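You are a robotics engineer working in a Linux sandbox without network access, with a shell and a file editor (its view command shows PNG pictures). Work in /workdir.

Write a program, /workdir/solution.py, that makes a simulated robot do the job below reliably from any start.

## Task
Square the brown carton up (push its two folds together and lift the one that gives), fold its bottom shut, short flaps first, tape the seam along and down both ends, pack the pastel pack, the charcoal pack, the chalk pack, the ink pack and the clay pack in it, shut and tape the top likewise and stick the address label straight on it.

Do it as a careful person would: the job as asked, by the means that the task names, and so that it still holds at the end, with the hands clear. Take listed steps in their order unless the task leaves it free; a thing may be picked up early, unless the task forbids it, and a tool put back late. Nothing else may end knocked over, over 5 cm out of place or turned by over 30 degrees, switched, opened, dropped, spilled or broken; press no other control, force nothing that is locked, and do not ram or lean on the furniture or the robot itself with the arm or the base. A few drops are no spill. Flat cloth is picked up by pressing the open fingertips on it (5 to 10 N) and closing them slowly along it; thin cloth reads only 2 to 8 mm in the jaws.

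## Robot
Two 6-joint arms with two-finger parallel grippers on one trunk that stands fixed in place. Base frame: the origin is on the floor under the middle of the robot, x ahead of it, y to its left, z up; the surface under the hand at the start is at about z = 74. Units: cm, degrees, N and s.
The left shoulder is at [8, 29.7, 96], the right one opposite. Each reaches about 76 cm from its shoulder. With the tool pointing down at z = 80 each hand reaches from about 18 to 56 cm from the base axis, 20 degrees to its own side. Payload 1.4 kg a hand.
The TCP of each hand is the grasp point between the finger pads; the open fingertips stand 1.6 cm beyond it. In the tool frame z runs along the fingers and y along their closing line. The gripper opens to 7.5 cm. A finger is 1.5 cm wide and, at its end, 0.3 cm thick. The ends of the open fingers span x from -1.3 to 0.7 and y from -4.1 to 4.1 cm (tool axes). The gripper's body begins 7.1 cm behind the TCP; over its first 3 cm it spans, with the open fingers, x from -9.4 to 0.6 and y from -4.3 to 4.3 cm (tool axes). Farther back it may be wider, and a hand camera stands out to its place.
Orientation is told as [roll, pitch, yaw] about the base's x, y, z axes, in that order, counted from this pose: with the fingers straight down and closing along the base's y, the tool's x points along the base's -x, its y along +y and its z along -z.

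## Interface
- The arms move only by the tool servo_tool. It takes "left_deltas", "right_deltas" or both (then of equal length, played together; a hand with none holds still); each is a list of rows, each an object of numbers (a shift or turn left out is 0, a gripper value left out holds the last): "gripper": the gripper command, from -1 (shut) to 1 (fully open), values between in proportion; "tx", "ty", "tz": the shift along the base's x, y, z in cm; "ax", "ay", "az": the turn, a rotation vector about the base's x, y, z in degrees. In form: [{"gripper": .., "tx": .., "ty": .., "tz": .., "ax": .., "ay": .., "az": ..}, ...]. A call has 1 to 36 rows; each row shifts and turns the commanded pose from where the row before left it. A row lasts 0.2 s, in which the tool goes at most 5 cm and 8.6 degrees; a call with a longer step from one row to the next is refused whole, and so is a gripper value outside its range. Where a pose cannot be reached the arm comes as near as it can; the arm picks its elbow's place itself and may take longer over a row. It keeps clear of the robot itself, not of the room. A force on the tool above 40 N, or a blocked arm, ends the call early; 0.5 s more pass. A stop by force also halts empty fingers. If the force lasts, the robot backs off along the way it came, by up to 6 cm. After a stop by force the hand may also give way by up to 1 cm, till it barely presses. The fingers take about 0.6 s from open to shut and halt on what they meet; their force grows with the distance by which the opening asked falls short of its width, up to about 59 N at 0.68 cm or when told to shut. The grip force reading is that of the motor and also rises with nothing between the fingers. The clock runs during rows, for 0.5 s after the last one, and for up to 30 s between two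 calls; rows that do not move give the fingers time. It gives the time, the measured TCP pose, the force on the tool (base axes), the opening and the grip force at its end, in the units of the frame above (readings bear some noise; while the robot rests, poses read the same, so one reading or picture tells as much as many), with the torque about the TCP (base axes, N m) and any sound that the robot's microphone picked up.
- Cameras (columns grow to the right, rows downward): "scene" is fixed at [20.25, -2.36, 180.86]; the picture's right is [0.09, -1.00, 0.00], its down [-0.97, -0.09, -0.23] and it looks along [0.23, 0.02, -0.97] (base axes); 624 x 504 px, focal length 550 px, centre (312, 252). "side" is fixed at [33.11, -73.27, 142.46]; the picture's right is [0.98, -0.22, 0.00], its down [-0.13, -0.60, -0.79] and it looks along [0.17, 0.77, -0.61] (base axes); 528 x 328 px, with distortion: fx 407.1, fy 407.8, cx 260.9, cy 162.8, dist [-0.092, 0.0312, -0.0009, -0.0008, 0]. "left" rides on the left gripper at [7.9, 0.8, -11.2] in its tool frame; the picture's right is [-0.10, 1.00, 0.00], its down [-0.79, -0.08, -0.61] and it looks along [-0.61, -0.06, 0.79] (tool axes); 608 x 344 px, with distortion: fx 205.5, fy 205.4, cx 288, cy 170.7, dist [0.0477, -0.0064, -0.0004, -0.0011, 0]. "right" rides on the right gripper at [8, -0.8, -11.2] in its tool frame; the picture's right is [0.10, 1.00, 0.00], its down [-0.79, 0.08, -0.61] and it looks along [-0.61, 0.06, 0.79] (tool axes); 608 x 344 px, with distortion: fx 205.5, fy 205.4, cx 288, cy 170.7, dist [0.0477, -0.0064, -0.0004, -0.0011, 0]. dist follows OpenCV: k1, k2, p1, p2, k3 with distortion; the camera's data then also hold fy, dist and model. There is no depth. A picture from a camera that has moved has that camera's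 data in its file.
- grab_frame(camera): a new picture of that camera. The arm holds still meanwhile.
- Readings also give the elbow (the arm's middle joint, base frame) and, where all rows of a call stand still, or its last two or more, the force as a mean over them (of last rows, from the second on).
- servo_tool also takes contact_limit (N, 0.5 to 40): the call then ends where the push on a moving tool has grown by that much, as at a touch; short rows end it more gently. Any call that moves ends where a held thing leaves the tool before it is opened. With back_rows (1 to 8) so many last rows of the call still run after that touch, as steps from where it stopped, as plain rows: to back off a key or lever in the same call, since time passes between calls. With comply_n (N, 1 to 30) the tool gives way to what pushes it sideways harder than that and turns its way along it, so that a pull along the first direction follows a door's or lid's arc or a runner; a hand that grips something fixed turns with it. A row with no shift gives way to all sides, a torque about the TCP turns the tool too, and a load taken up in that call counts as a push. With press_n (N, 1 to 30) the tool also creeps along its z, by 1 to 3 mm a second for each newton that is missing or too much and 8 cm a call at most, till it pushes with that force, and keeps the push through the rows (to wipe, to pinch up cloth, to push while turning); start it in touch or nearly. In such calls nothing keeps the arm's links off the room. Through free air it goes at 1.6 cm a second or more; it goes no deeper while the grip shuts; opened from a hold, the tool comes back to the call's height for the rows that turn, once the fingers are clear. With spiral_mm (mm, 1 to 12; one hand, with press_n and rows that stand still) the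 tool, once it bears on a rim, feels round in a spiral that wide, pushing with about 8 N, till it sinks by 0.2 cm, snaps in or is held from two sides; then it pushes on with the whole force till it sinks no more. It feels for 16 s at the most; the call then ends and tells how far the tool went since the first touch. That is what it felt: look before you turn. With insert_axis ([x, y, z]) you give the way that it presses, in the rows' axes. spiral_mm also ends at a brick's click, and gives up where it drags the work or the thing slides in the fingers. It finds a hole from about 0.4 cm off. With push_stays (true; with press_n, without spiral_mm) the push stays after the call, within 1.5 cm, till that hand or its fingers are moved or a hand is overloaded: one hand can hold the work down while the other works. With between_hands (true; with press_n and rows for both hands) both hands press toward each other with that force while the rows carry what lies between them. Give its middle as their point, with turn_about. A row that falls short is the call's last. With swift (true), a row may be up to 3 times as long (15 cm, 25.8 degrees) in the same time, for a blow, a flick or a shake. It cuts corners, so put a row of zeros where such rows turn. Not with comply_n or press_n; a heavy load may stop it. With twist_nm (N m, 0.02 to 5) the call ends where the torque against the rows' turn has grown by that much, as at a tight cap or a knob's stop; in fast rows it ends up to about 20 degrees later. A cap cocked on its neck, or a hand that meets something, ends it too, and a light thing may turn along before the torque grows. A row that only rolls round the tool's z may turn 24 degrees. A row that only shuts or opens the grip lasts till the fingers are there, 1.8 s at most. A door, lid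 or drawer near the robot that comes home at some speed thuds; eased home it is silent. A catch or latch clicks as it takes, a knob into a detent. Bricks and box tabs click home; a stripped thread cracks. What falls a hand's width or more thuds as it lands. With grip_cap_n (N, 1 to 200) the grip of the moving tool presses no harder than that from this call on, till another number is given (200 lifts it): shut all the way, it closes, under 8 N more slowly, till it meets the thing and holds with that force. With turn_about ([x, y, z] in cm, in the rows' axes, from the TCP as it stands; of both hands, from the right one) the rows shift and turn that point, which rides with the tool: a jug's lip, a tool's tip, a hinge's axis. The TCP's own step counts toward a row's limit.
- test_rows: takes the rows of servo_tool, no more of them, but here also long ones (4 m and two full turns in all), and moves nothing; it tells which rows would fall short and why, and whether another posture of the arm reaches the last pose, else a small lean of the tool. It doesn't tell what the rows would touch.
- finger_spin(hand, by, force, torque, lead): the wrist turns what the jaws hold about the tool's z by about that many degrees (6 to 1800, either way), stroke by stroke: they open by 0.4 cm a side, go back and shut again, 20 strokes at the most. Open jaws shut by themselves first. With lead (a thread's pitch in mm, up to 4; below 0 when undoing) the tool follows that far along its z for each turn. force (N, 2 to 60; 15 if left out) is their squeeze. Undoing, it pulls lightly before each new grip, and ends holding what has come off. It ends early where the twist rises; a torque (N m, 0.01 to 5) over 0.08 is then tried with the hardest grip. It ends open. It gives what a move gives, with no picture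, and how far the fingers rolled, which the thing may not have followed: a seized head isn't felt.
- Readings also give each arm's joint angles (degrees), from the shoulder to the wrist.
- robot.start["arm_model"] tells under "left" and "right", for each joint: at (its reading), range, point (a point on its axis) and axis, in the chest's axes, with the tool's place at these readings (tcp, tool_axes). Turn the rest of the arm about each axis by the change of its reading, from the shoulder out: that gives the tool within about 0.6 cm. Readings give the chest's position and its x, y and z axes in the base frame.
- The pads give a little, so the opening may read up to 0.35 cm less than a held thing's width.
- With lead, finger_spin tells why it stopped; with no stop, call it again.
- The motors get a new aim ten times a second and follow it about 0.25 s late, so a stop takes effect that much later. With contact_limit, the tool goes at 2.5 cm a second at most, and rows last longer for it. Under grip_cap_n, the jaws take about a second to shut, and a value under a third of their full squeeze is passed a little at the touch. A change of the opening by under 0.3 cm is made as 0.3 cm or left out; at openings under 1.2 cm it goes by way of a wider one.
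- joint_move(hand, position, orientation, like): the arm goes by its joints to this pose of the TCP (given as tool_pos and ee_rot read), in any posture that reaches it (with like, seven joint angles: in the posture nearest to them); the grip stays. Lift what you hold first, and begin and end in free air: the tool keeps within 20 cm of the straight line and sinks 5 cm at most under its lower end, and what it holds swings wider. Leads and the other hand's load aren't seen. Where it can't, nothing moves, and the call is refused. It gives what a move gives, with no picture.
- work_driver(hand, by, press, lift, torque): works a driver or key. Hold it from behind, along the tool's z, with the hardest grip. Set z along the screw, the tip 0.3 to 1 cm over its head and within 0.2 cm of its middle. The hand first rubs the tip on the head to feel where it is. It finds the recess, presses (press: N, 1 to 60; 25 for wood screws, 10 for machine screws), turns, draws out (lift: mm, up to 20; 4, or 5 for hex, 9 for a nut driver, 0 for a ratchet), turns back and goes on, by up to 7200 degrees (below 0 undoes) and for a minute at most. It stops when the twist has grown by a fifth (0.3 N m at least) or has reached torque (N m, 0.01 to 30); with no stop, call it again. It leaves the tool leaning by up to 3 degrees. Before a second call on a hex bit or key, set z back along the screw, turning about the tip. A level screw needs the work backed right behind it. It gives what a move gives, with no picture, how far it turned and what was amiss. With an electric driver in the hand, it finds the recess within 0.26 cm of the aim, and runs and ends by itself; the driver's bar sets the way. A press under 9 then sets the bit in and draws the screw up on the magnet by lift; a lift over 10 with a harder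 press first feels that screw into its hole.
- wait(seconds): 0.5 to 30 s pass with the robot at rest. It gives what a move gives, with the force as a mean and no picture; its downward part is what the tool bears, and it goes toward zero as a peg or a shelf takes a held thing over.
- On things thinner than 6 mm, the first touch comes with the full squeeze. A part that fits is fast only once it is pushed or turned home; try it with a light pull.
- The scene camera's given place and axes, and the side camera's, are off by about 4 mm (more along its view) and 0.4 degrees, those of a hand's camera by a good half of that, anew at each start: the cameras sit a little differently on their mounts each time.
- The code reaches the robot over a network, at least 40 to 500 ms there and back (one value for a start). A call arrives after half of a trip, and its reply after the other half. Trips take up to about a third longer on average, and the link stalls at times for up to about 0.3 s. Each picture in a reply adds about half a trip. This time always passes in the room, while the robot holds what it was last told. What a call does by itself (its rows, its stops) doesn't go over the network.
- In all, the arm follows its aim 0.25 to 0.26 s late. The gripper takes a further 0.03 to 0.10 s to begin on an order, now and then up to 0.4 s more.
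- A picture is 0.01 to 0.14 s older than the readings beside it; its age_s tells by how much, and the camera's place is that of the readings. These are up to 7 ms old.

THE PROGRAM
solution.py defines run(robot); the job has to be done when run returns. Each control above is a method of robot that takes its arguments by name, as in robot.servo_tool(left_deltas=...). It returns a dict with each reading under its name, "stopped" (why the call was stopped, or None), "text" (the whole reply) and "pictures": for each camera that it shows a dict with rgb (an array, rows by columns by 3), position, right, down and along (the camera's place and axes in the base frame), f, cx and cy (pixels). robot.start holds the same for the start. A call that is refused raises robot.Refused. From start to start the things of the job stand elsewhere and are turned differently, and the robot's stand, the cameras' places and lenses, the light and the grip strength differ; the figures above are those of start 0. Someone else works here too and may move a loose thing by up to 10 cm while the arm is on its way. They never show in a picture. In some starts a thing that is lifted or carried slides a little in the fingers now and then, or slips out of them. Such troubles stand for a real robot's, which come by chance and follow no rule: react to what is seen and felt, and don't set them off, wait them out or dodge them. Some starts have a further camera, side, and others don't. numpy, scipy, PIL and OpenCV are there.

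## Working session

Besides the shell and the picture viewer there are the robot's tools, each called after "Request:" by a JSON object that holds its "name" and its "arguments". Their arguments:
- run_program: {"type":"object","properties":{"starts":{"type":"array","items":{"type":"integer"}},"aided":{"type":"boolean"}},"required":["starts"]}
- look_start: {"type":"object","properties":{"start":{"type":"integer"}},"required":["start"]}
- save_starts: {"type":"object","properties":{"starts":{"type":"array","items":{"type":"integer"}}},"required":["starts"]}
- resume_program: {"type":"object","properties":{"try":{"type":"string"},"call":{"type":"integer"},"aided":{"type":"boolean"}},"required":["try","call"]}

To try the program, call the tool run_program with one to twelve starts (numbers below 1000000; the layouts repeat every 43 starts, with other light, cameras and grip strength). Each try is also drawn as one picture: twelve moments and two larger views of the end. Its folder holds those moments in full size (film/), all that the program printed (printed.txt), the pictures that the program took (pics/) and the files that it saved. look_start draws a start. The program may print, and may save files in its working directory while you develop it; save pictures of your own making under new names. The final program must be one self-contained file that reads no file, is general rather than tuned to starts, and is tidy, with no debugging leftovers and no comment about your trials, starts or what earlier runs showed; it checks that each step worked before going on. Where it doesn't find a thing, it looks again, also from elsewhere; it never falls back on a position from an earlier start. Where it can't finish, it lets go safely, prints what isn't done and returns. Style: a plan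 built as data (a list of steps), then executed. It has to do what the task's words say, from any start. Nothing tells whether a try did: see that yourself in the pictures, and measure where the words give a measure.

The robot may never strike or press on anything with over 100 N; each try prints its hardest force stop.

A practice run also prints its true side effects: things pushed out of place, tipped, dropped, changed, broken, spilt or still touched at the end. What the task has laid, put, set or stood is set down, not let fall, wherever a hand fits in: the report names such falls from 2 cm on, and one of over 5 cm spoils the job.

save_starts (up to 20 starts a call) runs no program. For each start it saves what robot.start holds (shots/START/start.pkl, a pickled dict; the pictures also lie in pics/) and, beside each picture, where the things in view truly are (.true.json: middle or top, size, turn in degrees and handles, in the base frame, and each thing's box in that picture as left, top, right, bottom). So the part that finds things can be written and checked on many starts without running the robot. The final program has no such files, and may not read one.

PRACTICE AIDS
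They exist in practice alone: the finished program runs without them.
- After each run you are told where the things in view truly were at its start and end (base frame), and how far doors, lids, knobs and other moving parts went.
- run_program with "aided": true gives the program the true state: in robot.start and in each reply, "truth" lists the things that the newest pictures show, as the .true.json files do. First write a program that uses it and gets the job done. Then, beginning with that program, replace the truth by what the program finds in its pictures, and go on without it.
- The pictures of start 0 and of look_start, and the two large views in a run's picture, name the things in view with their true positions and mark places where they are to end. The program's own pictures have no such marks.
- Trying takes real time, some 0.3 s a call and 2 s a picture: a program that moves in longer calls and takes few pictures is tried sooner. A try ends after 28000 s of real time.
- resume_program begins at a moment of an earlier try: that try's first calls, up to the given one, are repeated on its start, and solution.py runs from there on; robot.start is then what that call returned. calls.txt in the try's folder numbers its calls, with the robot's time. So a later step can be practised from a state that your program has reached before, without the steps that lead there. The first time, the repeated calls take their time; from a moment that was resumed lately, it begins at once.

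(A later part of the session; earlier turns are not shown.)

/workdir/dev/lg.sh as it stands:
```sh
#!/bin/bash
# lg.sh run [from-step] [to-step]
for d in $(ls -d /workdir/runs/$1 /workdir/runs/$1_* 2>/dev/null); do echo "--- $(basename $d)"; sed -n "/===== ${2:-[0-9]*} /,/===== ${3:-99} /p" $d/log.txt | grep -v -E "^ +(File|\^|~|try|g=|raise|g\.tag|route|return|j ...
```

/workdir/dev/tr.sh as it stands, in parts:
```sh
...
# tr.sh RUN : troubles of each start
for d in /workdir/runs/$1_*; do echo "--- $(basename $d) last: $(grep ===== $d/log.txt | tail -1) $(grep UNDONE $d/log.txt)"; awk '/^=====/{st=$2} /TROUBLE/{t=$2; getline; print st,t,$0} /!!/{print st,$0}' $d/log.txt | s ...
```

```bash
cd /workdir; W=170 dev/lg.sh 126_start16 13 14 | head -32; for s in 2 7 30 37 48 53 64 69 78; do echo == $s; grep -E "SOUND.*snap|\] (cut|gun off|left \[|right \[|tape \[)|^===== (12|24)" runs/126_start$s/log.txt | sed -E 's/ +/ /g' | cut -c1-120; done
```

```text
--- 126_start16
===== 13 check the bottom's tape
[398 t642] seek carton [46.9 -2.6 163.7 88.6] err [-0.7 0.5 -1.3] rb94
[401 t654] seek carton [46.9 -2.7 163.8 88.2] err [-0.7 0.4 -1.2] lb92 rb94
[407 t665] seek carton [47.6 0.2 89.8 88.8] err [-0.7 0.5 -1.2] lb92 rb94
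[407 t665] steer 52.4 False 25 [42. 0. 90.] [42. 0. 90.] [47.6 0.2 89.8] 
[409 t668] seek carton [47.5 0.2 89.9 88.9] err [-0.7 0.4 -1.1] lb91 rb94
[412 t676] seek carton [47.6 0.2 90. 88.9] err [-0.7 0.4 -1. ] lb91 rb94
[418 t684] seek carton [42.9 0.1 90.8 88.8] err [-0.6 0.4 -1.2] lb91 rb94
[418 t684] steer 42 False 10 [42. 0. 90.] [42. 0. 90.] [42.9 0.1 90.8] 
[420 t686] seek carton [43. 0.1 90.9 88.5] err [-0.6 0.4 -1.1] lb91 rb94
[422 t690] left [67. 61. 11. 9. 7. 5. 4. 4. 5.] 
[424 t693] right [35. 30. 32. 35. 38. 38. 1. 2. 3.] 
[425 t693] tape [65.4 -3. -2.5 -2.7 59.7 60.8 62.2 62.1 64.2 67.4] 
TROUBLE [425] Failed check_tape:273
Could not check the bottom's tape: the tape does not cover the left end
===== 12 tape the bottom
[431 t707] seek carton [42.9 0.2 90.9 88.3] err [-0.7 0.5 -1.1] lb91 rb94
[434 t717] seek carton [43. 0.1 91. 88.8] err [-0.6 0.4 -1. ] lb91 rb94
[440 t726] seek carton [42.6 1.4 153.8 88.4] err [-0.8 0.5 -1.2] lb91 rb94
[440 t726] steer 52.4 False 10 [42. 0. 155.] [42. 0. 155.] [42.6 1.4 153.8] 
[442 t729] seek carton [42.6 1.6 155.1 87.3] err [-0.8 0.4 -0.9] lb91 rb94
[443 t729] seek gun None 
[446 t738] seek gun None 
[447 t738] seek gun [28.8 -40.5 44.6] err [-0.7 0.1 -0.4]
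[449 t743] seek gun [29.1 -40.4 45.6] err [-0.4 0.2 0.6]
[455 t750] gun taken 2.2 | c [43.4 1.2 86.6] yaw 156 rb94
[457 t753] lifted | handle [0.3 -0.1 -0.3] centre-handle [9.3 1.6 0.4]
[458 t753] seek carton [42.6 1.6 154.7 87.5] err [-0.8 0.4 -1.3] rb94
[460 t757] seek carton [42.7 1.6 155.5 88.2] err [-0.7 0.4 -0.5] lb91 rb94
[464 t761] seam [1.3 0.4 -1.3] | c [43.4 1.2 86.6] yaw 156 lb91 rb94
[466 t763] seam [1.9 0.5 -2.1] | c [43.4 1.2 86.6] yaw 156 lb91 rb94
== 2
===== 12 tape the bottom
 SOUND [349] heard: snap
[353 t538] cut | c [44.2 0.2 86.6] yaw 159 shear 87 bb90 fb91 lb100 rb100
[360 t547] gun off | c [44.2 0.2 86.6] yaw 159 shear 87 bb90 fb91 rb100
[390 t608] left [51. 49. 50. 51. 56. 4. 1. 2. 5.] 
[392 t611] right [46. 50. 58. 69. 70. 10. 7. 7. 6.] 
[393 t611] tape [58.1 56.8 58.5 58.3 56.2 56.1 54.3 54.8 56.2 55.8] 
[411 t644] left [31. -5. -1. 39. 47. 46. 48. 47. 46.] 
===== 24 tape the top
 SOUND [744] heard: snap, rip
 SOUND [795] heard: snap, rip
 SOUND [801] heard: snap, rip
 SOUND [803] heard: rip, snap
[807 t1204] cut | c [41. 0.5 79.2] yaw 155 shear 87 bt90 ft90 lt100 rb90 rt95
[814 t1213] gun off | c [41. 0.5 79.2] yaw 155 shear 87 bt90 ft90 lt100 rb90 rt95
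[888 t1349] left [43. 41. 42. 46. 46. 45. 43. 41. 36.] 
[890 t1355] right [55. 57. 53. 46. 44. 46. 44. 45. 52.] 
[891 t1355] tape [59. 56.9 57.4 56.3 55.8 54.1 51.5 48.1 41.6 -0.7] 
===== 24 tape the top
===== 24 tape the top
===== 24 tape the top
== 7
===== 12 tape the bottom
 SOUND [348] heard: snap
[352 t640] cut | c [42.5 -0.9 86.6] yaw 158 shear 89 bb91 fb91 lb99 rb100
[359 t651] gun off | c None yaw 158 shear 89 bb91 fb91 lb99 rb100
[390 t721] left [59. 59. 59. 60. 61. 63. 3. 3. 2.] 
[392 t724] right [28. 28. 33. 43. 56. 53. 7. 4. 3.] 
[393 t724] tape [68.9 66.2 65.2 66.6 67.2 68.6 68.9 68.8 70.6 69.5] 
[411 t763] left [28. 24. 18. 14. 11. 9. 6. 4. 7.] 
== 30
===== 12 tape the bottom
 SOUND [354] heard: snap
[358 t548] cut | c [44.6 -1.2 86.6] yaw 158 shear 92 bb90 fb90 lb97 rb93
[365 t556] gun off | c None yaw 158 shear 92 bb90 fb90 lb97 rb93
[396 t615] left [42. 41. 42. 42. 46. 35. 2. 2. 3.] 
[398 t618] right [40. 41. 47. 50. 53. 45. -2. 1. 7.] 
[399 t618] tape [17. 16.9 15.7 17.1 17.9 18.7 18.9 20. 21.7 25.3] 
[417 t650] left [6. 6. 7. 8. 7. 8. 4. 6. 5.] 
== 37
===== 12 tape the bottom
 SOUND [367] heard: snap
[371 t581] cut | c [44.2 -3.7 86.6] yaw 166 shear 87 bb90 fb90 lb99 rb100
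[378 t590] gun off | c [44.2 -3.7 86.6] yaw 166 shear 87 bb90 fb90 rb100
[409 t654] left [29. 32. 30. 34. 35. 38. 6. 1. 3.] 
[411 t657] right [46. 48. 55. 67. 69. 11. 9. 8. 8.] 
[412 t657] tape [42.4 44.8 45. 48.1 52.6 52.4 54.1 57. 59.3 61.7] 
[430 t692] left [-3. -2. -2. -1. 1. 2. 0. -1. -1.] 
===== 24 tape the top
 SOUND [783] heard: snap, rip
 SOUND [850] heard: snap
[854 t1289] cut | c [42.8 -2.4 79.2] yaw 158 shear 87 bt90 ft90 lt95 rt96
[861 t1298] gun off | c [42.8 -2.4 79.2] yaw 158 shear 87 bt90 ft90 lt95 rt96
[892 t1362] left [ 5. 2. 1. 0. 24. 34. 30. 28. 34.] 
[894 t1366] right [57. 60. 55. 53. 51. 47. 44. 42. 41.] 
[895 t1366] tape [38.9 40.2 43.9 43.6 46.9 48. 50.1 50.2 52.5 2.8] 
===== 24 tape the top
===== 24 tape the top
===== 24 tape the top
== 48
===== 12 tape the bottom
 SOUND [372] heard: snap
[376 t505] cut | c [45.6 -1.6 86.6] yaw 166 shear 88 bb91 fb91 lb98 rb99
[383 t513] gun off | c [45.6 -1.6 86.6] yaw 166 shear 88 bb91 fb91 rb99
[414 t570] left [39. 41. 42. 28. 3. 2. 1. 1. 2.] 
[416 t573] right [42. 43. 51. 55. 62. 56. 8. 6. 6.] 
[417 t573] tape [19.3 17.5 17.3 17.7 18.9 17.9 16.6 15.2 16.3 23.2] 
[435 t602] left [11. 9. 7. 7. 8. 8. 7. 7. 5.] 
== 53
===== 12 tape the bottom
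 SOUND [419] heard: snap
[423 t599] cut | c [45.8 -1. 86.6] yaw 165 shear 90 bb90 fb91 lb94 rb94
[430 t607] gun off | c None yaw 165 shear 90 bb90 fb91 lb94 rb94
[461 t664] left [44. 43. 42. 44. 48. 39. 1. 1. 1.] 
[463 t667] right [32. 33. 40. 46. 53. 46. -1. 3. 6.] 
[464 t667] tape [57.6 54.7 52.7 53.2 55.2 57. 58.7 61.8 63.5 63.5] 
[482 t697] left [7. 7. 7. 6. 6. 5. 3. 2. 1.] 
===== 24 tape the top
 SOUND [850] heard: snap
 SOUND [885] heard: snap, rip, snap
[889 t1201] cut | c [46.2 -2. 79.2] yaw 156 shear 90 bt91 ft91 lt97 rt99
[896 t1209] gun off | c [46.2 -2. 79.2] yaw 156 shear 90 bt91 ft91 lt97 rt99
[929 t1270] left [36. 37. 38. 39. 49. 56. 61. 58. 57.] 
[931 t1273] right [42. 42. 42. 28. 30. 35. 37. 39. 46.] 
[932 t1273] tape [58.5 1. 2.6 3.4 6. 5.6 4.7 61.1 59.8 61.5] 
===== 24 tape the top
 SOUND [1058] heard: snap, rip
 SOUND [1117] heard: snap, rip
 SOUND [1119] heard: rip, snap
[1123 t1485] cut | c [45.8 -1.7 79.2] yaw 160 shear 89 bb90 bt91 fb90 ft91 lt97 rb90 rt99
[1130 t1493] gun off | c [45.8 -1.7 79.2] yaw 160 shear 89 bb90 bt91 fb90 ft91 lt97 rb90 rt99
[1185 t1596] left [40. 39. 40. 42. 52. 59. 62. 62. 60.] 
[1187 t1599] right [42. 44. 42. 37. 37. 35. 35. 40. 45.] 
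[1188 t1599] tape [53.8 49.1 47.6 51.2 54.7 57.7 58.4 59.4 59.4 60.9] 
== 64
===== 12 tape the bottom
 SOUND [335] heard: snap
[339 t616] cut | c [44.6 -1.2 86.6] yaw 160 shear 90 bb90 fb91 lb94 rb96
[346 t627] gun off | c [44.6 -1.2 86.6] yaw 160 shear 90 bb90 fb91 rb96
[366 t675] left [48. 45. 48. 50. 54. 55. 3. 2. 1.] 
[368 t677] right [39. 42. 46. 50. 54. 58. 9. 1. 5.] 
[369 t677] tape [52.6 52.9 52.2 55.3 55.4 58.1 58.1 60.3 61.4 62.4] 
[387 t715] left [5. 5. 3. 3. 3. 3. 2. 2. 1.] 
===== 24 tape the top
 SOUND [728] heard: snap, rip
 SOUND [783] heard: rip, snap, rip
 SOUND [785] heard: snap
[789 t1373] cut | c [41.9 -1. 79.2] yaw 160 shear 90 bt91 ft91 lt100 rt98
[796 t1383] gun off | c [41.9 -1. 79.2] yaw 160 shear 90 bt91 ft91 lt100 rt98
[833 t1462] left [46. 46. 48. 47. 51. 56. 60. 57. 58.] 
[835 t1465] right [53. 54. 58. 56. 54. 47. 44. 42. 40.] 
[836 t1465] tape [45.3 46.5 44.8 46.8 50.2 51.2 51.7 54. 53.6 55. ] 
== 69
===== 12 tape the bottom
 SOUND [337] heard: snap
[341 t603] cut | c [46.7 -2.7 86.6] yaw 168 shear 87 bb90 fb90 lb98 rb94
[348 t614] gun off | c [46.7 -2.7 86.6] yaw 168 shear 87 bb90 fb90 rb94
[381 t688] left [73. 70. 69. 69. 72. 69. 4. 3. 2.] 
[383 t692] right [34. 35. 37. 37. 42. 31. 0. 0. -1.] 
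[384 t692] tape [76.1 69.4 67.8 64.5 65.8 65.3 69.8 68.6 70. 69.9] 
[402 t728] left [20. 22. 15. 12. 10. 8. 6. 5. 4.] 
===== 24 tape the top
 SOUND [760] heard: rip, snap
 SOUND [832] heard: rip, snap, rip
 SOUND [834] heard: rip, snap
[838 t1440] cut | c [42.8 -1. 79.2] yaw 154 shear 87 bb90 bt91 ft90 lt102 rt100
[845 t1450] gun off | c [42.8 -1. 79.2] yaw 154 shear 87 bb90 bt91 ft90 lt102 rt100
[876 t1521] left [73. 72. 71. 70. 73. 70. 70. 67. 65.] 
[878 t1525] right [35. 32. 27. 20. 17. 27. 35. 39. 46.] 
[879 t1525] tape [73.3 65.1 59.1 57.9 62. 62.2 64.8 67.3 67.5 68.7] 
== 78
===== 12 tape the bottom
 SOUND [361] heard: snap
[365 t526] cut | c [43.8 -1.6 86.6] yaw 167 shear 88 bb90 fb91 lb98 rb94
[372 t533] gun off | c [43.8 -1.6 86.6] yaw 167 shear 88 bb90 fb91 rb94
[405 t593] left [36. 35. 38. 39. 42. 11. -1. -0. -1.] 
[407 t596] right [42. 43. 47. 51. 54. 60. 7. 5. 4.] 
[408 t596] tape [15.2 15.1 14.4 15.4 16.9 17. 17.6 16.9 17.7 19. ] 
[426 t626] left [4. 4. 5. 6. 6. 7. 2. 2. 4.] 
```

```bash
cd /workdir; W=150 dev/lg.sh 126_start64 24 25 | grep -v seek | sed -E 's/ None//; s/roller //' | head -75
```

```text
--- 126_start64
===== 24 tape the top
[695 t1248] gun taken 2.2 | c [40.3 -0. 79.2] yaw 157 bt53 ft53 lt100 rt93
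[697 t1251] lifted | handle [0.7 1. 0.1] centre-handle [9.3 1.7 0.5]
[704 t1261] seam [0.8 0.3 -0.3] | c [40.3 -0. 79.2] yaw 157 bt56 ft59 lt100 rt93
[706 t1264] seam [0.9 0.5 -0.6] | c [40.3 -0. 79.2] yaw 157 bt69 ft77 lt100 rt93
[708 t1266] seam [0.9 0.4 -0.7] | c [40.3 -0. 79.2] yaw 157 bt84 ft90 lt100 rt93
[710 t1268] seam [1.1 0.4 -0.5] | c [40.3 -0. 79.2] yaw 157 bt84 ft91 lt100 rt96
[712 t1270] seam [1. -0. -0.3] | c [40.3 -0. 79.2] yaw 157 bt88 ft91 lt100 rt103
[714 t1271] seam [0.8 -0.5 -0.4] | c [40.3 -0. 79.2] yaw 157 bt90 ft91 lt100 rt103
[715 t1271] lid 0.0 920 
[719 t1281] [-17. -2.5 76. ] [-15.8 -2.7 0.9] 0 | true [-15.3 -2.7 -1. 78.3] F [0.9 0.6 -2.8]
[721 t1284] [-16. -6. 76.] [-15.1 -5.7 1.2] 0.8 | true [-14.9 -5.6 -0.7 77. ] F [0.1 -0.4 -2.4]
 SOUND [722] heard: rip
[723 t1288] [-12.6 -6. 76. 7. ] [-12.3 -8. 1. ] 1.0 | true [-12.4 -7.8 -0.9 76.9] F [11.6 -2.7 -3.7]
[725 t1291] [-12.3 -6. 76. 6. 3. ] [-12.4 -6.5 2.3] 1.2 | true [-12.5 -6.5 0.5 75.8] F [7.9 -2.6 -3.8]
[727 t1293] [-12.3 -4.8 76. 6. 3. ] [-12.4 -5.4 2.3] 0.1 | true [-12.5 -5.3 0.3 75.3] F [6.8 -1. -5.3]
 SOUND [728] heard: snap, rip
[729 t1295] [-12.3 -3.6 76. 6. 3. ] [-12.5 -4.3 2.1] -0.5 | true [-12.5 -4.2 0.2 74.8] F [5.5 -1.5 -6.1]
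 SOUND [730] heard: rip
[731 t1297] [-12.3 -2.4 76. 6. 3. ] [-12.5 -3.2 1.9] -0.7 | true [-12.7 -3.2 -0.1 74.3] F [5.3 -2.8 -6.9]
 SOUND [732] heard: rip
[733 t1299] [-12.3 -1.2 75.1 6. 3. ] [-12.5 -2. 1.8] -0.7 | true [-12.5 -2. -0.3 74.3] F [6.4 -2.2 -6.2]
[735 t1301] [-12.3 0. 73.5 6. 3. ] [-12.5 -0.6 2. ] -0.5 | true [-12.6 -0.6 0.1 72.7] F [5.5 -2.8 -5.6]
 SOUND [736] heard: rip
[737 t1303] [-12.3 1.2 71.8 4.5 3. ] [-8.2 1.3 3.3] -0.7 | true [-7.8 1.2 1.9 76.8] F [-0.2 -0.1 -3.4]
 SOUND [738] heard: rip
[739 t1306] [-10.3 1.2 69. 0. -5. ] [-9.6 1.1 0.5] -2.0 | true [-8.8 1.2 -1.1 71.3] F [1.2 0.9 3.3]
[741 t1308] [-8.4 1.2 69. 0.5 -5. ] [-8.8 1.1 1.5] -0.0 | true [-8.5 1.2 -0. 68.6] F [2.9 -0.5 4.2]
 SOUND [742] heard: rip
[743 t1311] [-6.5 1.2 69. 0.5 -5. ] [-6.9 1.1 1.9] 0.2 | true [-6.8 1.2 0.2 68.1] F [3.8 0.2 3. ]
 SOUND [744] heard: rip
[745 t1313] [-4.6 1.2 69. 0.5 -5. ] [-4.9 1.1 1.7] -0.1 | true [-4.7 1.2 0.1 68.1] F [3. 1.2 3.1]
 SOUND [748] heard: rip
[749 t1321] [-1. 1.2 62. 0.5 -5. ] [-1. 1.1 1.8] -0.1 | true [-0.7 1.1 0.5 62.3] F [2.6 1.7 2.8]
 SOUND [750] heard: rip
[751 t1324] [2.5 1.2 55. 0.5 -5. ] [2.5 1.2 1.5] -0.3 | true [2.8 1. 0. 55.5] F [2.6 1.7 3.6]
 SOUND [752] heard: rip
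[753 t1327] [6. 1.2 48. 0.5 -5. ] [6.4 1.1 0.9] -0.3 | true [6.3 1.2 -0.6 48.2] F [1.2 0.4 1.4]
[758 t1339] [7. 1.2 38. 0. -5. ] [7. 1. 0.8] 0.1 | true [6.9 1. -0.6 38.1] F [0.9 -0.4 2.8]
[760 t1341] [7.8 1.2 38. 0. -5. ] [7.4 1. 0.6] 0.2 | true [7.4 1.1 -0.7 37.4] F [0.6 -1.5 2. ]
 SOUND [761] heard: rip
[762 t1343] [8.6 1.2 38. 0. -5. ] [7.8 0.9 0.5] 0.5 | true [7.6 1.2 -0.8 35.9] F [0.2 -1.8 2.1]
[764 t1345] [9.4 1.2 38. 0. -5. ] [8.3 0.9 0.5] 0.9 | true [8.1 1.1 -0.9 35.6] F [1.5 -3.8 0.7]
[766 t1347] [10.2 1.2 38. 0. -5. ] [9.1 0.9 0.6] 1.0 | true [8.9 1. -0.6 35.4] F [1.8 -3.1 1.2]
 SOUND [767] heard: rip
[768 t1348] [11. 1.2 38. 0. -5. ] [9.9 0.9 0.7] 1.0 | true [9.7 1.1 -0.5 35.4] F [1.7 -3.4 1.5]
[770 t1350] [11.8 1.2 38. 0. -5. ] [10.7 0.9 0.7] 0.9 | true [10.5 1. -0.5 35.4] F [0.7 -3.5 0.8]
[772 t1352] [12.6 1.2 38. 0. -5. ] [13.3 -1.4 0.6] 0.9 | true [13.4 -2. -0.7 39.5] F [0.2 -1. -4.7]
[774 t1355] [12.3 0.3 38. ] [13.1 -0.9 1.3] 1.0 | true [13.2 -0.8 0.7 38.5] F [-0.5 -0.8 -3.4]
[776 t1357] [11.6 -1.1 38. -4. ] [12.2 -0.9 1.4] 0.3 | true [12.6 -1.1 0.3 38.2] F [-4.5 1.1 -1.8]
 SOUND [777] heard: rip
[778 t1360] [11.6 -1.1 38. -9. ] [11.8 -0.9 1.3] -0.2 | true [12.7 -1.4 0.2 38.8] F [-8. 4. -3.]
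 SOUND [779] heard: rip
[780 t1362] [11.6 -2.5 38. -10. ] [10.5 -1.9 0.4] -0.4 | true [11. -2.2 -0.9 36.6] F [-6.3 1.9 -3.2]
[782 t1364] [11.6 -4.2 38. -10. ] [10.2 -3.6 0.2] 0.3 | true [10.9 -3.9 -0.9 35.9] F [-7.5 1.9 -1. ]
 SOUND [783] heard: rip, snap, rip
[784 t1366] [11.6 -5.8 38. -10. ] [10.3 -5.2 0.5] 1.0 | true [10.9 -5.5 -0.5 35.4] F [-8.3 2.2 -1.6]
 SOUND [785] heard: snap
[786 t1370] [11.6 -5.5 55. -7. ] [10.3 -5.7 1.2] 1.1 | true [11.4 -6. -0.6 52.6] F [-8.3 2.6 -3.3]
[788 t1373] [13.2 -5. 57. ] [12.7 -6.9 0.3] 0.8 | true [13. -7.2 -1. 56.1] F [0.5 -0.5 -5.7]
[789 t1373] cut | c [41.9 -1. 79.2] yaw 160 bt91 ft91 lt100 rt98
[791 t1377] anchor off | c [41.9 -1. 79.2] yaw 160 bt91 ft91 lt100 rt98
[793 t1380] aside | c [41.9 -1. 79.2] yaw 160 bt91 ft91 lt100 rt98
[795 t1383] [7.7 8. 45. ] [8.3 5.5 1.3] 1.6 | true [10.5 5.6 0.4 45.6] F [0.5 -0.1 -5.8]
[796 t1383] gun off | c [41.9 -1. 79.2] yaw 160 bt91 ft91 lt100 rt98
===== 25 check the top's tape
```

```bash
cd /workdir; f(){ W=150 dev/lg.sh 126_start$1 24 25 | grep -v seek | sed -E 's/ None//; s/roller //; s/ F \[.*//' | awk '/===== 25/{exit} {print}' | sed -n "$2" | tr '\n' '~' | sed -E 's/~ SOUND \[[0-9]+\] heard:/  /g' | tr '~' '\n'; }; echo 2; f 2 '30,80p'; echo 37; f 37 '28,80p'; echo 53; f 53 '10,48p'
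```

```text
2
 SOUND [760] heard: rip
[761 t1153] [-4.6 1.2 69. 0.5 -5. ] [-5.9 2. 1.9] -0.2 | true [-6. 1.2 -0. 66.7]   rip, rip
[765 t1161] [-1. 1.2 62. 0.5 -5. ] [-1. 2. 2.1] -0.3 | true [-1.3 1.1 0.2 61.5]   rip
[767 t1163] [2.5 1.2 55. 0.5 -5. ] [2.8 2. 1.8] -0.8 | true [2.3 1.1 -0.2 54.8]   rip
[769 t1166] [6. 1.2 48. 0.5 -5. ] [6.6 1.9 0.9] -0.9 | true [5.9 1.1 -1. 48.1]
[774 t1177] [7. 1.2 38. 0. -5. ] [7. 1.8 0.8] -0.2 | true [6.5 1. -1.1 37.9]
[776 t1178] [7.8 1.2 38. 0. -5. ] [7.2 1.8 0.7] 0.0 | true [6.6 1.1 -1.2 36.5]
[778 t1179] [8.6 1.2 38. 0. -5. ] [7.7 1.7 0.6] 0.3 | true [7.1 1.1 -1.5 35.9]
[780 t1181] [9.4 1.2 38. 0. -5. ] [8.2 1.7 0.6] 0.6 | true [7.5 1. -1.5 35.3]
[782 t1182] [10.2 1.2 38. 0. -5. ] [8.9 1.7 0.7] 0.8 | true [8.1 1.1 -1.4 34.8]
[784 t1184] [11. 1.2 38. 0. -5. ] [9.7 1.7 0.7] 0.8 | true [8.9 1.2 -1.4 34.5]
[786 t1185] [11.8 1.2 38. 0. -5. ] [10.6 1.8 0.7] 0.8 | true [9.8 1.1 -1.4 34.8]
[788 t1187] [12.6 1.2 38. 0. -5. ] [11.5 1.8 0.7] 0.8 | true [10.7 1.1 -1.5 34.8]
[790 t1188] [13.4 1.2 38. 0. -5. ] [14.1 -1. 0.3] 0.8 | true [14.1 -2.7 -1.7 39.9]
[792 t1190] [13.1 1.1 38. ] [13.6 -0.9 0.4] 1.2 | true [13.7 -2.1 -1.4 38.4]
[794 t1192] [12.4 -0.3 38. -4. ] [12.6 -0.4 0.8] 1.3 | true [12.7 -1.4 -0.8 37.8]   snap, rip
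[796 t1194] [12.4 -0.3 38. -9. ] [12.3 -0.5 0.5] 1.0 | true [12.8 -1.7 -0.7 38.7]   rip
[798 t1195] [12.4 -1.7 38. -10. ] [12.2 -1.6 0.4] 1.0 | true [12.7 -2.7 -0.7 38.5]   rip
[800 t1197] [12.4 -3.4 38. -10. ] [12.2 -3.4 0.4] 1.2 | true [12.7 -4.5 -0.5 38.6]   snap, rip
[802 t1199] [12.4 -5. 38. -10. ] [12.2 -4.9 0.5] 1.3 | true [12.9 -6.2 -0.5 39.4]   rip, snap
[804 t1201] [12.4 -5.5 55. -7. ] [12.1 -4.5 2.4] 1.3 | true [13.2 -6. 1. 54.4]
[806 t1204] [14. -5. 57.] [14. -5.7 0.8] -0.3 | true [14.3 -7.2 -1.4 57.7]
[807 t1204] cut | c [41. 0.5 79.2] yaw 155 bt90 ft90 lt100 rt95
[809 t1207] anchor off | c [41. 0.5 79.2] yaw 155 bt90 ft90 lt100 rt95
[811 t1210] aside | c [41. 0.5 79.2] yaw 155 bt90 ft90 lt100 rt95
[813 t1213] [8.5 8. 45. ] [9.2 5.6 0.2] 0.4 | true [9.5 4.1 -1.6 46.5]
[814 t1213] gun off | c [41. 0.5 79.2] yaw 155 bt90 ft90 lt100 rt95
37
 SOUND [793] heard: rip
[794 t1225] [-11.8 2.8 71. 4.5 3. ] [-9.1 2.5 2.6] -0.7 | true [-8.2 1.2 2. 76.1]   rip
[796 t1228] [-9.8 1.2 69. 0. -5. ] [-9.8 2.2 1.9] -1.4 | true [-9.9 1.2 1. 69.5]
[798 t1230] [-8.1 1.2 69. 0.5 -5. ] [-9.5 2.2 1.9] -1.0 | true [-9.7 1.2 0.8 67.7]   rip
[800 t1232] [-6.3 1.2 69. 0.5 -5. ] [-8. 2.2 1.9] -0.8 | true [-8.4 1.2 1. 66.5]   rip
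[802 t1233] [-4.6 1.2 69. 0.5 -5. ] [-6.3 2.2 1.9] -0.8 | true [-6.7 1.2 0.9 66.5]   rip
[806 t1241] [-1. 1.2 62. 0.5 -5. ] [-1.8 2.2 2.1] -0.7 | true [-2.2 1.2 0.9 61. ]   rip
[808 t1244] [2.5 1.2 55. 0.5 -5. ] [2. 2.1 1.9] -1.0 | true [1.6 1. 0.4 54.8]   rip, rip
[810 t1246] [6. 1.2 48. 0.5 -5. ] [6.1 2. 1.2] -1.1 | true [5.3 1.2 -0.5 47.9]
[815 t1257] [7. 1.2 38. 0. -5. ] [6.9 1.9 1. ] -0.6 | true [5.9 1.1 -0.7 37.3]
[817 t1258] [7.8 1.2 38. 0. -5. ] [7.2 1.8 0.7] -0.4 | true [6.3 1. -1.2 36.8]
[819 t1260] [8.6 1.2 38. 0. -5. ] [7.5 1.8 0.5] 0.1 | true [6.6 1.1 -1.3 35.9]
[821 t1261] [9.4 1.2 38. 0. -5. ] [8. 1.8 0.5] 0.5 | true [6.9 1.1 -1.3 34.7]
[823 t1263] [10.2 1.2 38. 0. -5. ] [8.6 1.7 0.5] 0.8 | true [7.5 1.1 -1.2 34.5]
[825 t1264] [11. 1.2 38. 0. -5. ] [9.4 1.7 0.6] 1.0 | true [8.2 1.1 -1.1 34.2]
[827 t1266] [11.8 1.2 38. 0. -5. ] [10.3 1.7 0.6] 1.0 | true [9. 1.2 -1. 33.4]
[829 t1267] [12.6 1.2 38. 0. -5. ] [11. 1.7 0.6] 1.0 | true [9.8 1.1 -1.2 34.1]
[831 t1269] [13.4 1.2 38. 0. -5. ] [11.7 1.7 0.6] 1.0 | true [10.6 1.1 -1. 34. ]
[833 t1270] [14.2 1.2 38. 0. -5. ] [13.3 1. 0.4] 1.0 | true [14. -2.3 -1. 39. ]
[835 t1272] [15. 1.2 38. 0. -5. ] [16. -2.6 0.2] 1.2 | true [14.8 -3.4 -1.1 39.5]
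[837 t1274] [14.9 1.2 38. ] [15.4 -1.2 0.7] 1.6 | true [14.1 -1.9 -0.8 37.5]
[839 t1275] [14.9 1.9 38. ] [15.3 -0.9 0.9] 1.3 | true [14.1 -1.7 -0.5 37.4]
[841 t1277] [14.2 -0.2 38. -4. ] [13.3 -0.4 0.3] 0.9 | true [12.6 -1.3 -1.2 35.5]
[843 t1279] [14.2 -0.2 38. -9. ] [12.9 -0.2 0.4] 1.2 | true [12.7 -1.3 -1.3 35.9]
[845 t1280] [14.2 -1.6 38. -10. ] [12.8 -0.8 0.7] 1.3 | true [12.7 -2. -1.2 35.9]
[847 t1282] [14.2 -3.3 38. -10. ] [12.8 -2.5 0.7] 1.1 | true [12.8 -3.8 -1.4 36.7]
[849 t1284] [14.2 -4.9 38. -10. ] [12.8 -4.1 0.7] 0.9 | true [12.7 -5.3 -1.4 36.7]   snap
[851 t1286] [14.2 -5.5 55. -7. ] [10.5 -5.1 -0.1] 0.8 | true [10.5 -6.1 -2.5 49.2]
[853 t1289] [15.8 -5. 57. ] [15.3 -6.6 1. ] 1.9 | true [14.7 -7.6 -1.4 56.6]
[854 t1289] cut | c [42.8 -2.4 79.2] yaw 158 bt90 ft90 lt95 rt96
[856 t1292] anchor off | c [42.8 -2.4 79.2] yaw 158 bt90 ft90 lt95 rt96
[858 t1295] aside | c [42.8 -2.4 79.2] yaw 158 bt90 ft90 lt95 rt96
[860 t1298] [10.3 8. 45. ] [11. 5.3 1.1] 1.6 | true [13.3 4.3 0. 46.4]
[861 t1298] gun off | c [42.8 -2.4 79.2] yaw 158 bt90 ft90 lt95 rt96
53
[810 t1128] seam [1. -0.1 -0.5] | c [43.2 -0.3 79.2] yaw 153 bt89 ft91 lt97 rt99
[812 t1129] seam [0.9 -0.5 -0.6] | c [43.2 -0.3 79.2] yaw 153 bt90 ft91 lt100 rt99
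[813 t1129] lid 0.0 1220 
[817 t1138] [-17. -2.5 76. ] [-16.8 -2.6 1. ] 0 | true [-15.8 -3.1 0.9 78. ]
[819 t1140] [-16. -6.1 76. ] [-14.9 -6. 0.8] 0.7 | true [-14.1 -6.5 0.9 78.5]
[821 t1144] [-12.6 -6.1 76. 7. ] [-12.4 -8. 1.3] 1.3 | true [-12.6 -8.7 1. 76.8]
[823 t1145] [-12.4 -6. 76. 6. 3. ] [-12.6 -6.9 1.9] 1.2 | true [-12.4 -7.5 1.5 76.6]
[825 t1147] [-12.4 -4.8 76. 6. 3. ] [-12.6 -5.7 2.2] 0.5 | true [-12.5 -6.3 1.9 75.6]
[827 t1148] [-12.4 -3.6 76. 6. 3. ] [-12.6 -4.5 2.1] -0.2 | true [-12.4 -5.1 1.8 75.1]
[829 t1149] [-12.4 -2.4 76. 6. 3. ] [-12.5 -3.4 1.9] -0.5 | true [-12.4 -4. 1.7 75.1]
[831 t1150] [-12.4 -1.2 75.3 6. 3. ] [-12.6 -2.1 1.9] -0.5 | true [-12.5 -2.8 1.7 74.3]   rip
[833 t1151] [-12.4 -0. 73.6 6. 3. ] [-12.5 -0.9 2. ] -0.5 | true [-12.4 -1.6 2. 73.4]
[835 t1152] [-12.4 1.2 72.1 4.5 3. ] [-12.6 0.4 2.1] -0.6 | true [-12.2 -0.2 2.2 72.2]
[837 t1153] [-12.4 2.4 71. 4.5 3. ] [-8. 1.8 2.9] -0.8 | true [-7.3 1.1 3.5 76.1]   rip
[839 t1156] [-10.4 1.2 69. 0. -5. ] [-9.4 1.5 1.3] -1.6 | true [-8.7 1. 1.5 70.4]
[841 t1157] [-8.5 1.2 69. 0.5 -5. ] [-8.9 1.5 1.6] -0.6 | true [-8.5 1.1 1.5 68.5]
[843 t1159] [-6.5 1.2 69. 0.5 -5. ] [-7.3 1.5 1.9] -0.3 | true [-7.1 1.1 2. 67.2]
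[845 t1160] [-4.6 1.2 69. 0.5 -5. ] [-5.6 1.5 1.9] -0.4 | true [-5.4 1.1 2. 66.5]
[849 t1167] [-1. 1.2 62. 0.5 -5. ] [-0.8 1.6 2.1] -0.5 | true [-0.7 1.1 2.2 61.4]   snap
[851 t1169] [2.5 1.2 55. 0.5 -5. ] [2.7 1.6 1.7] -0.9 | true [2.8 1.1 1.6 54.6]   rip
[853 t1171] [6. 1.2 48. 0.5 -5. ] [6.6 1.5 1. ] -0.8 | true [6.7 0.9 1.2 48.9]
[858 t1181] [7. 1.2 38. 0. -5. ] [7.1 1.5 0.9] -0.3 | true [7. 1. 1.1 37.3]   rip
[860 t1182] [7.8 1.2 38. 0. -5. ] [7.6 1.5 0.6] -0.1 | true [7.5 1. 0.8 36.7]
[862 t1183] [8.6 1.2 38. 0. -5. ] [7.9 1.4 0.5] 0.3 | true [7.8 1.1 0.5 35.7]
[864 t1184] [9.4 1.2 38. 0. -5. ] [8.4 1.5 0.5] 0.7 | true [8.3 1.1 0.7 35.2]
[866 t1186] [10.2 1.2 38. 0. -5. ] [9.1 1.5 0.7] 0.9 | true [9.1 1. 0.8 35.2]   rip
[868 t1187] [11. 1.2 38. 0. -5. ] [9.9 1.5 0.7] 0.8 | true [9.9 1. 0.8 35.2]
[870 t1188] [11.8 1.2 38. 0. -5. ] [10.6 1.5 0.7] 0.8 | true [10.5 1. 0.8 34.6]
[872 t1189] [12.6 1.2 38. 0. -5. ] [13.4 -1.2 0.6] 0.8 | true [13.6 -2.5 0.9 38.8]
[874 t1190] [12.2 0.8 38. ] [12.9 -1.2 0.7] 0.9 | true [13.5 -2.1 1.5 37.9]
[876 t1192] [11.5 -0.6 38. -4. ] [12. -0.9 0.8] 0.9 | true [12.6 -1.6 1.7 37.1]   rip
[878 t1193] [11.5 -0.6 38. -9. ] [11.8 -1. 0.7] 0.7 | true [12.6 -1.7 1.6 37.4]
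```

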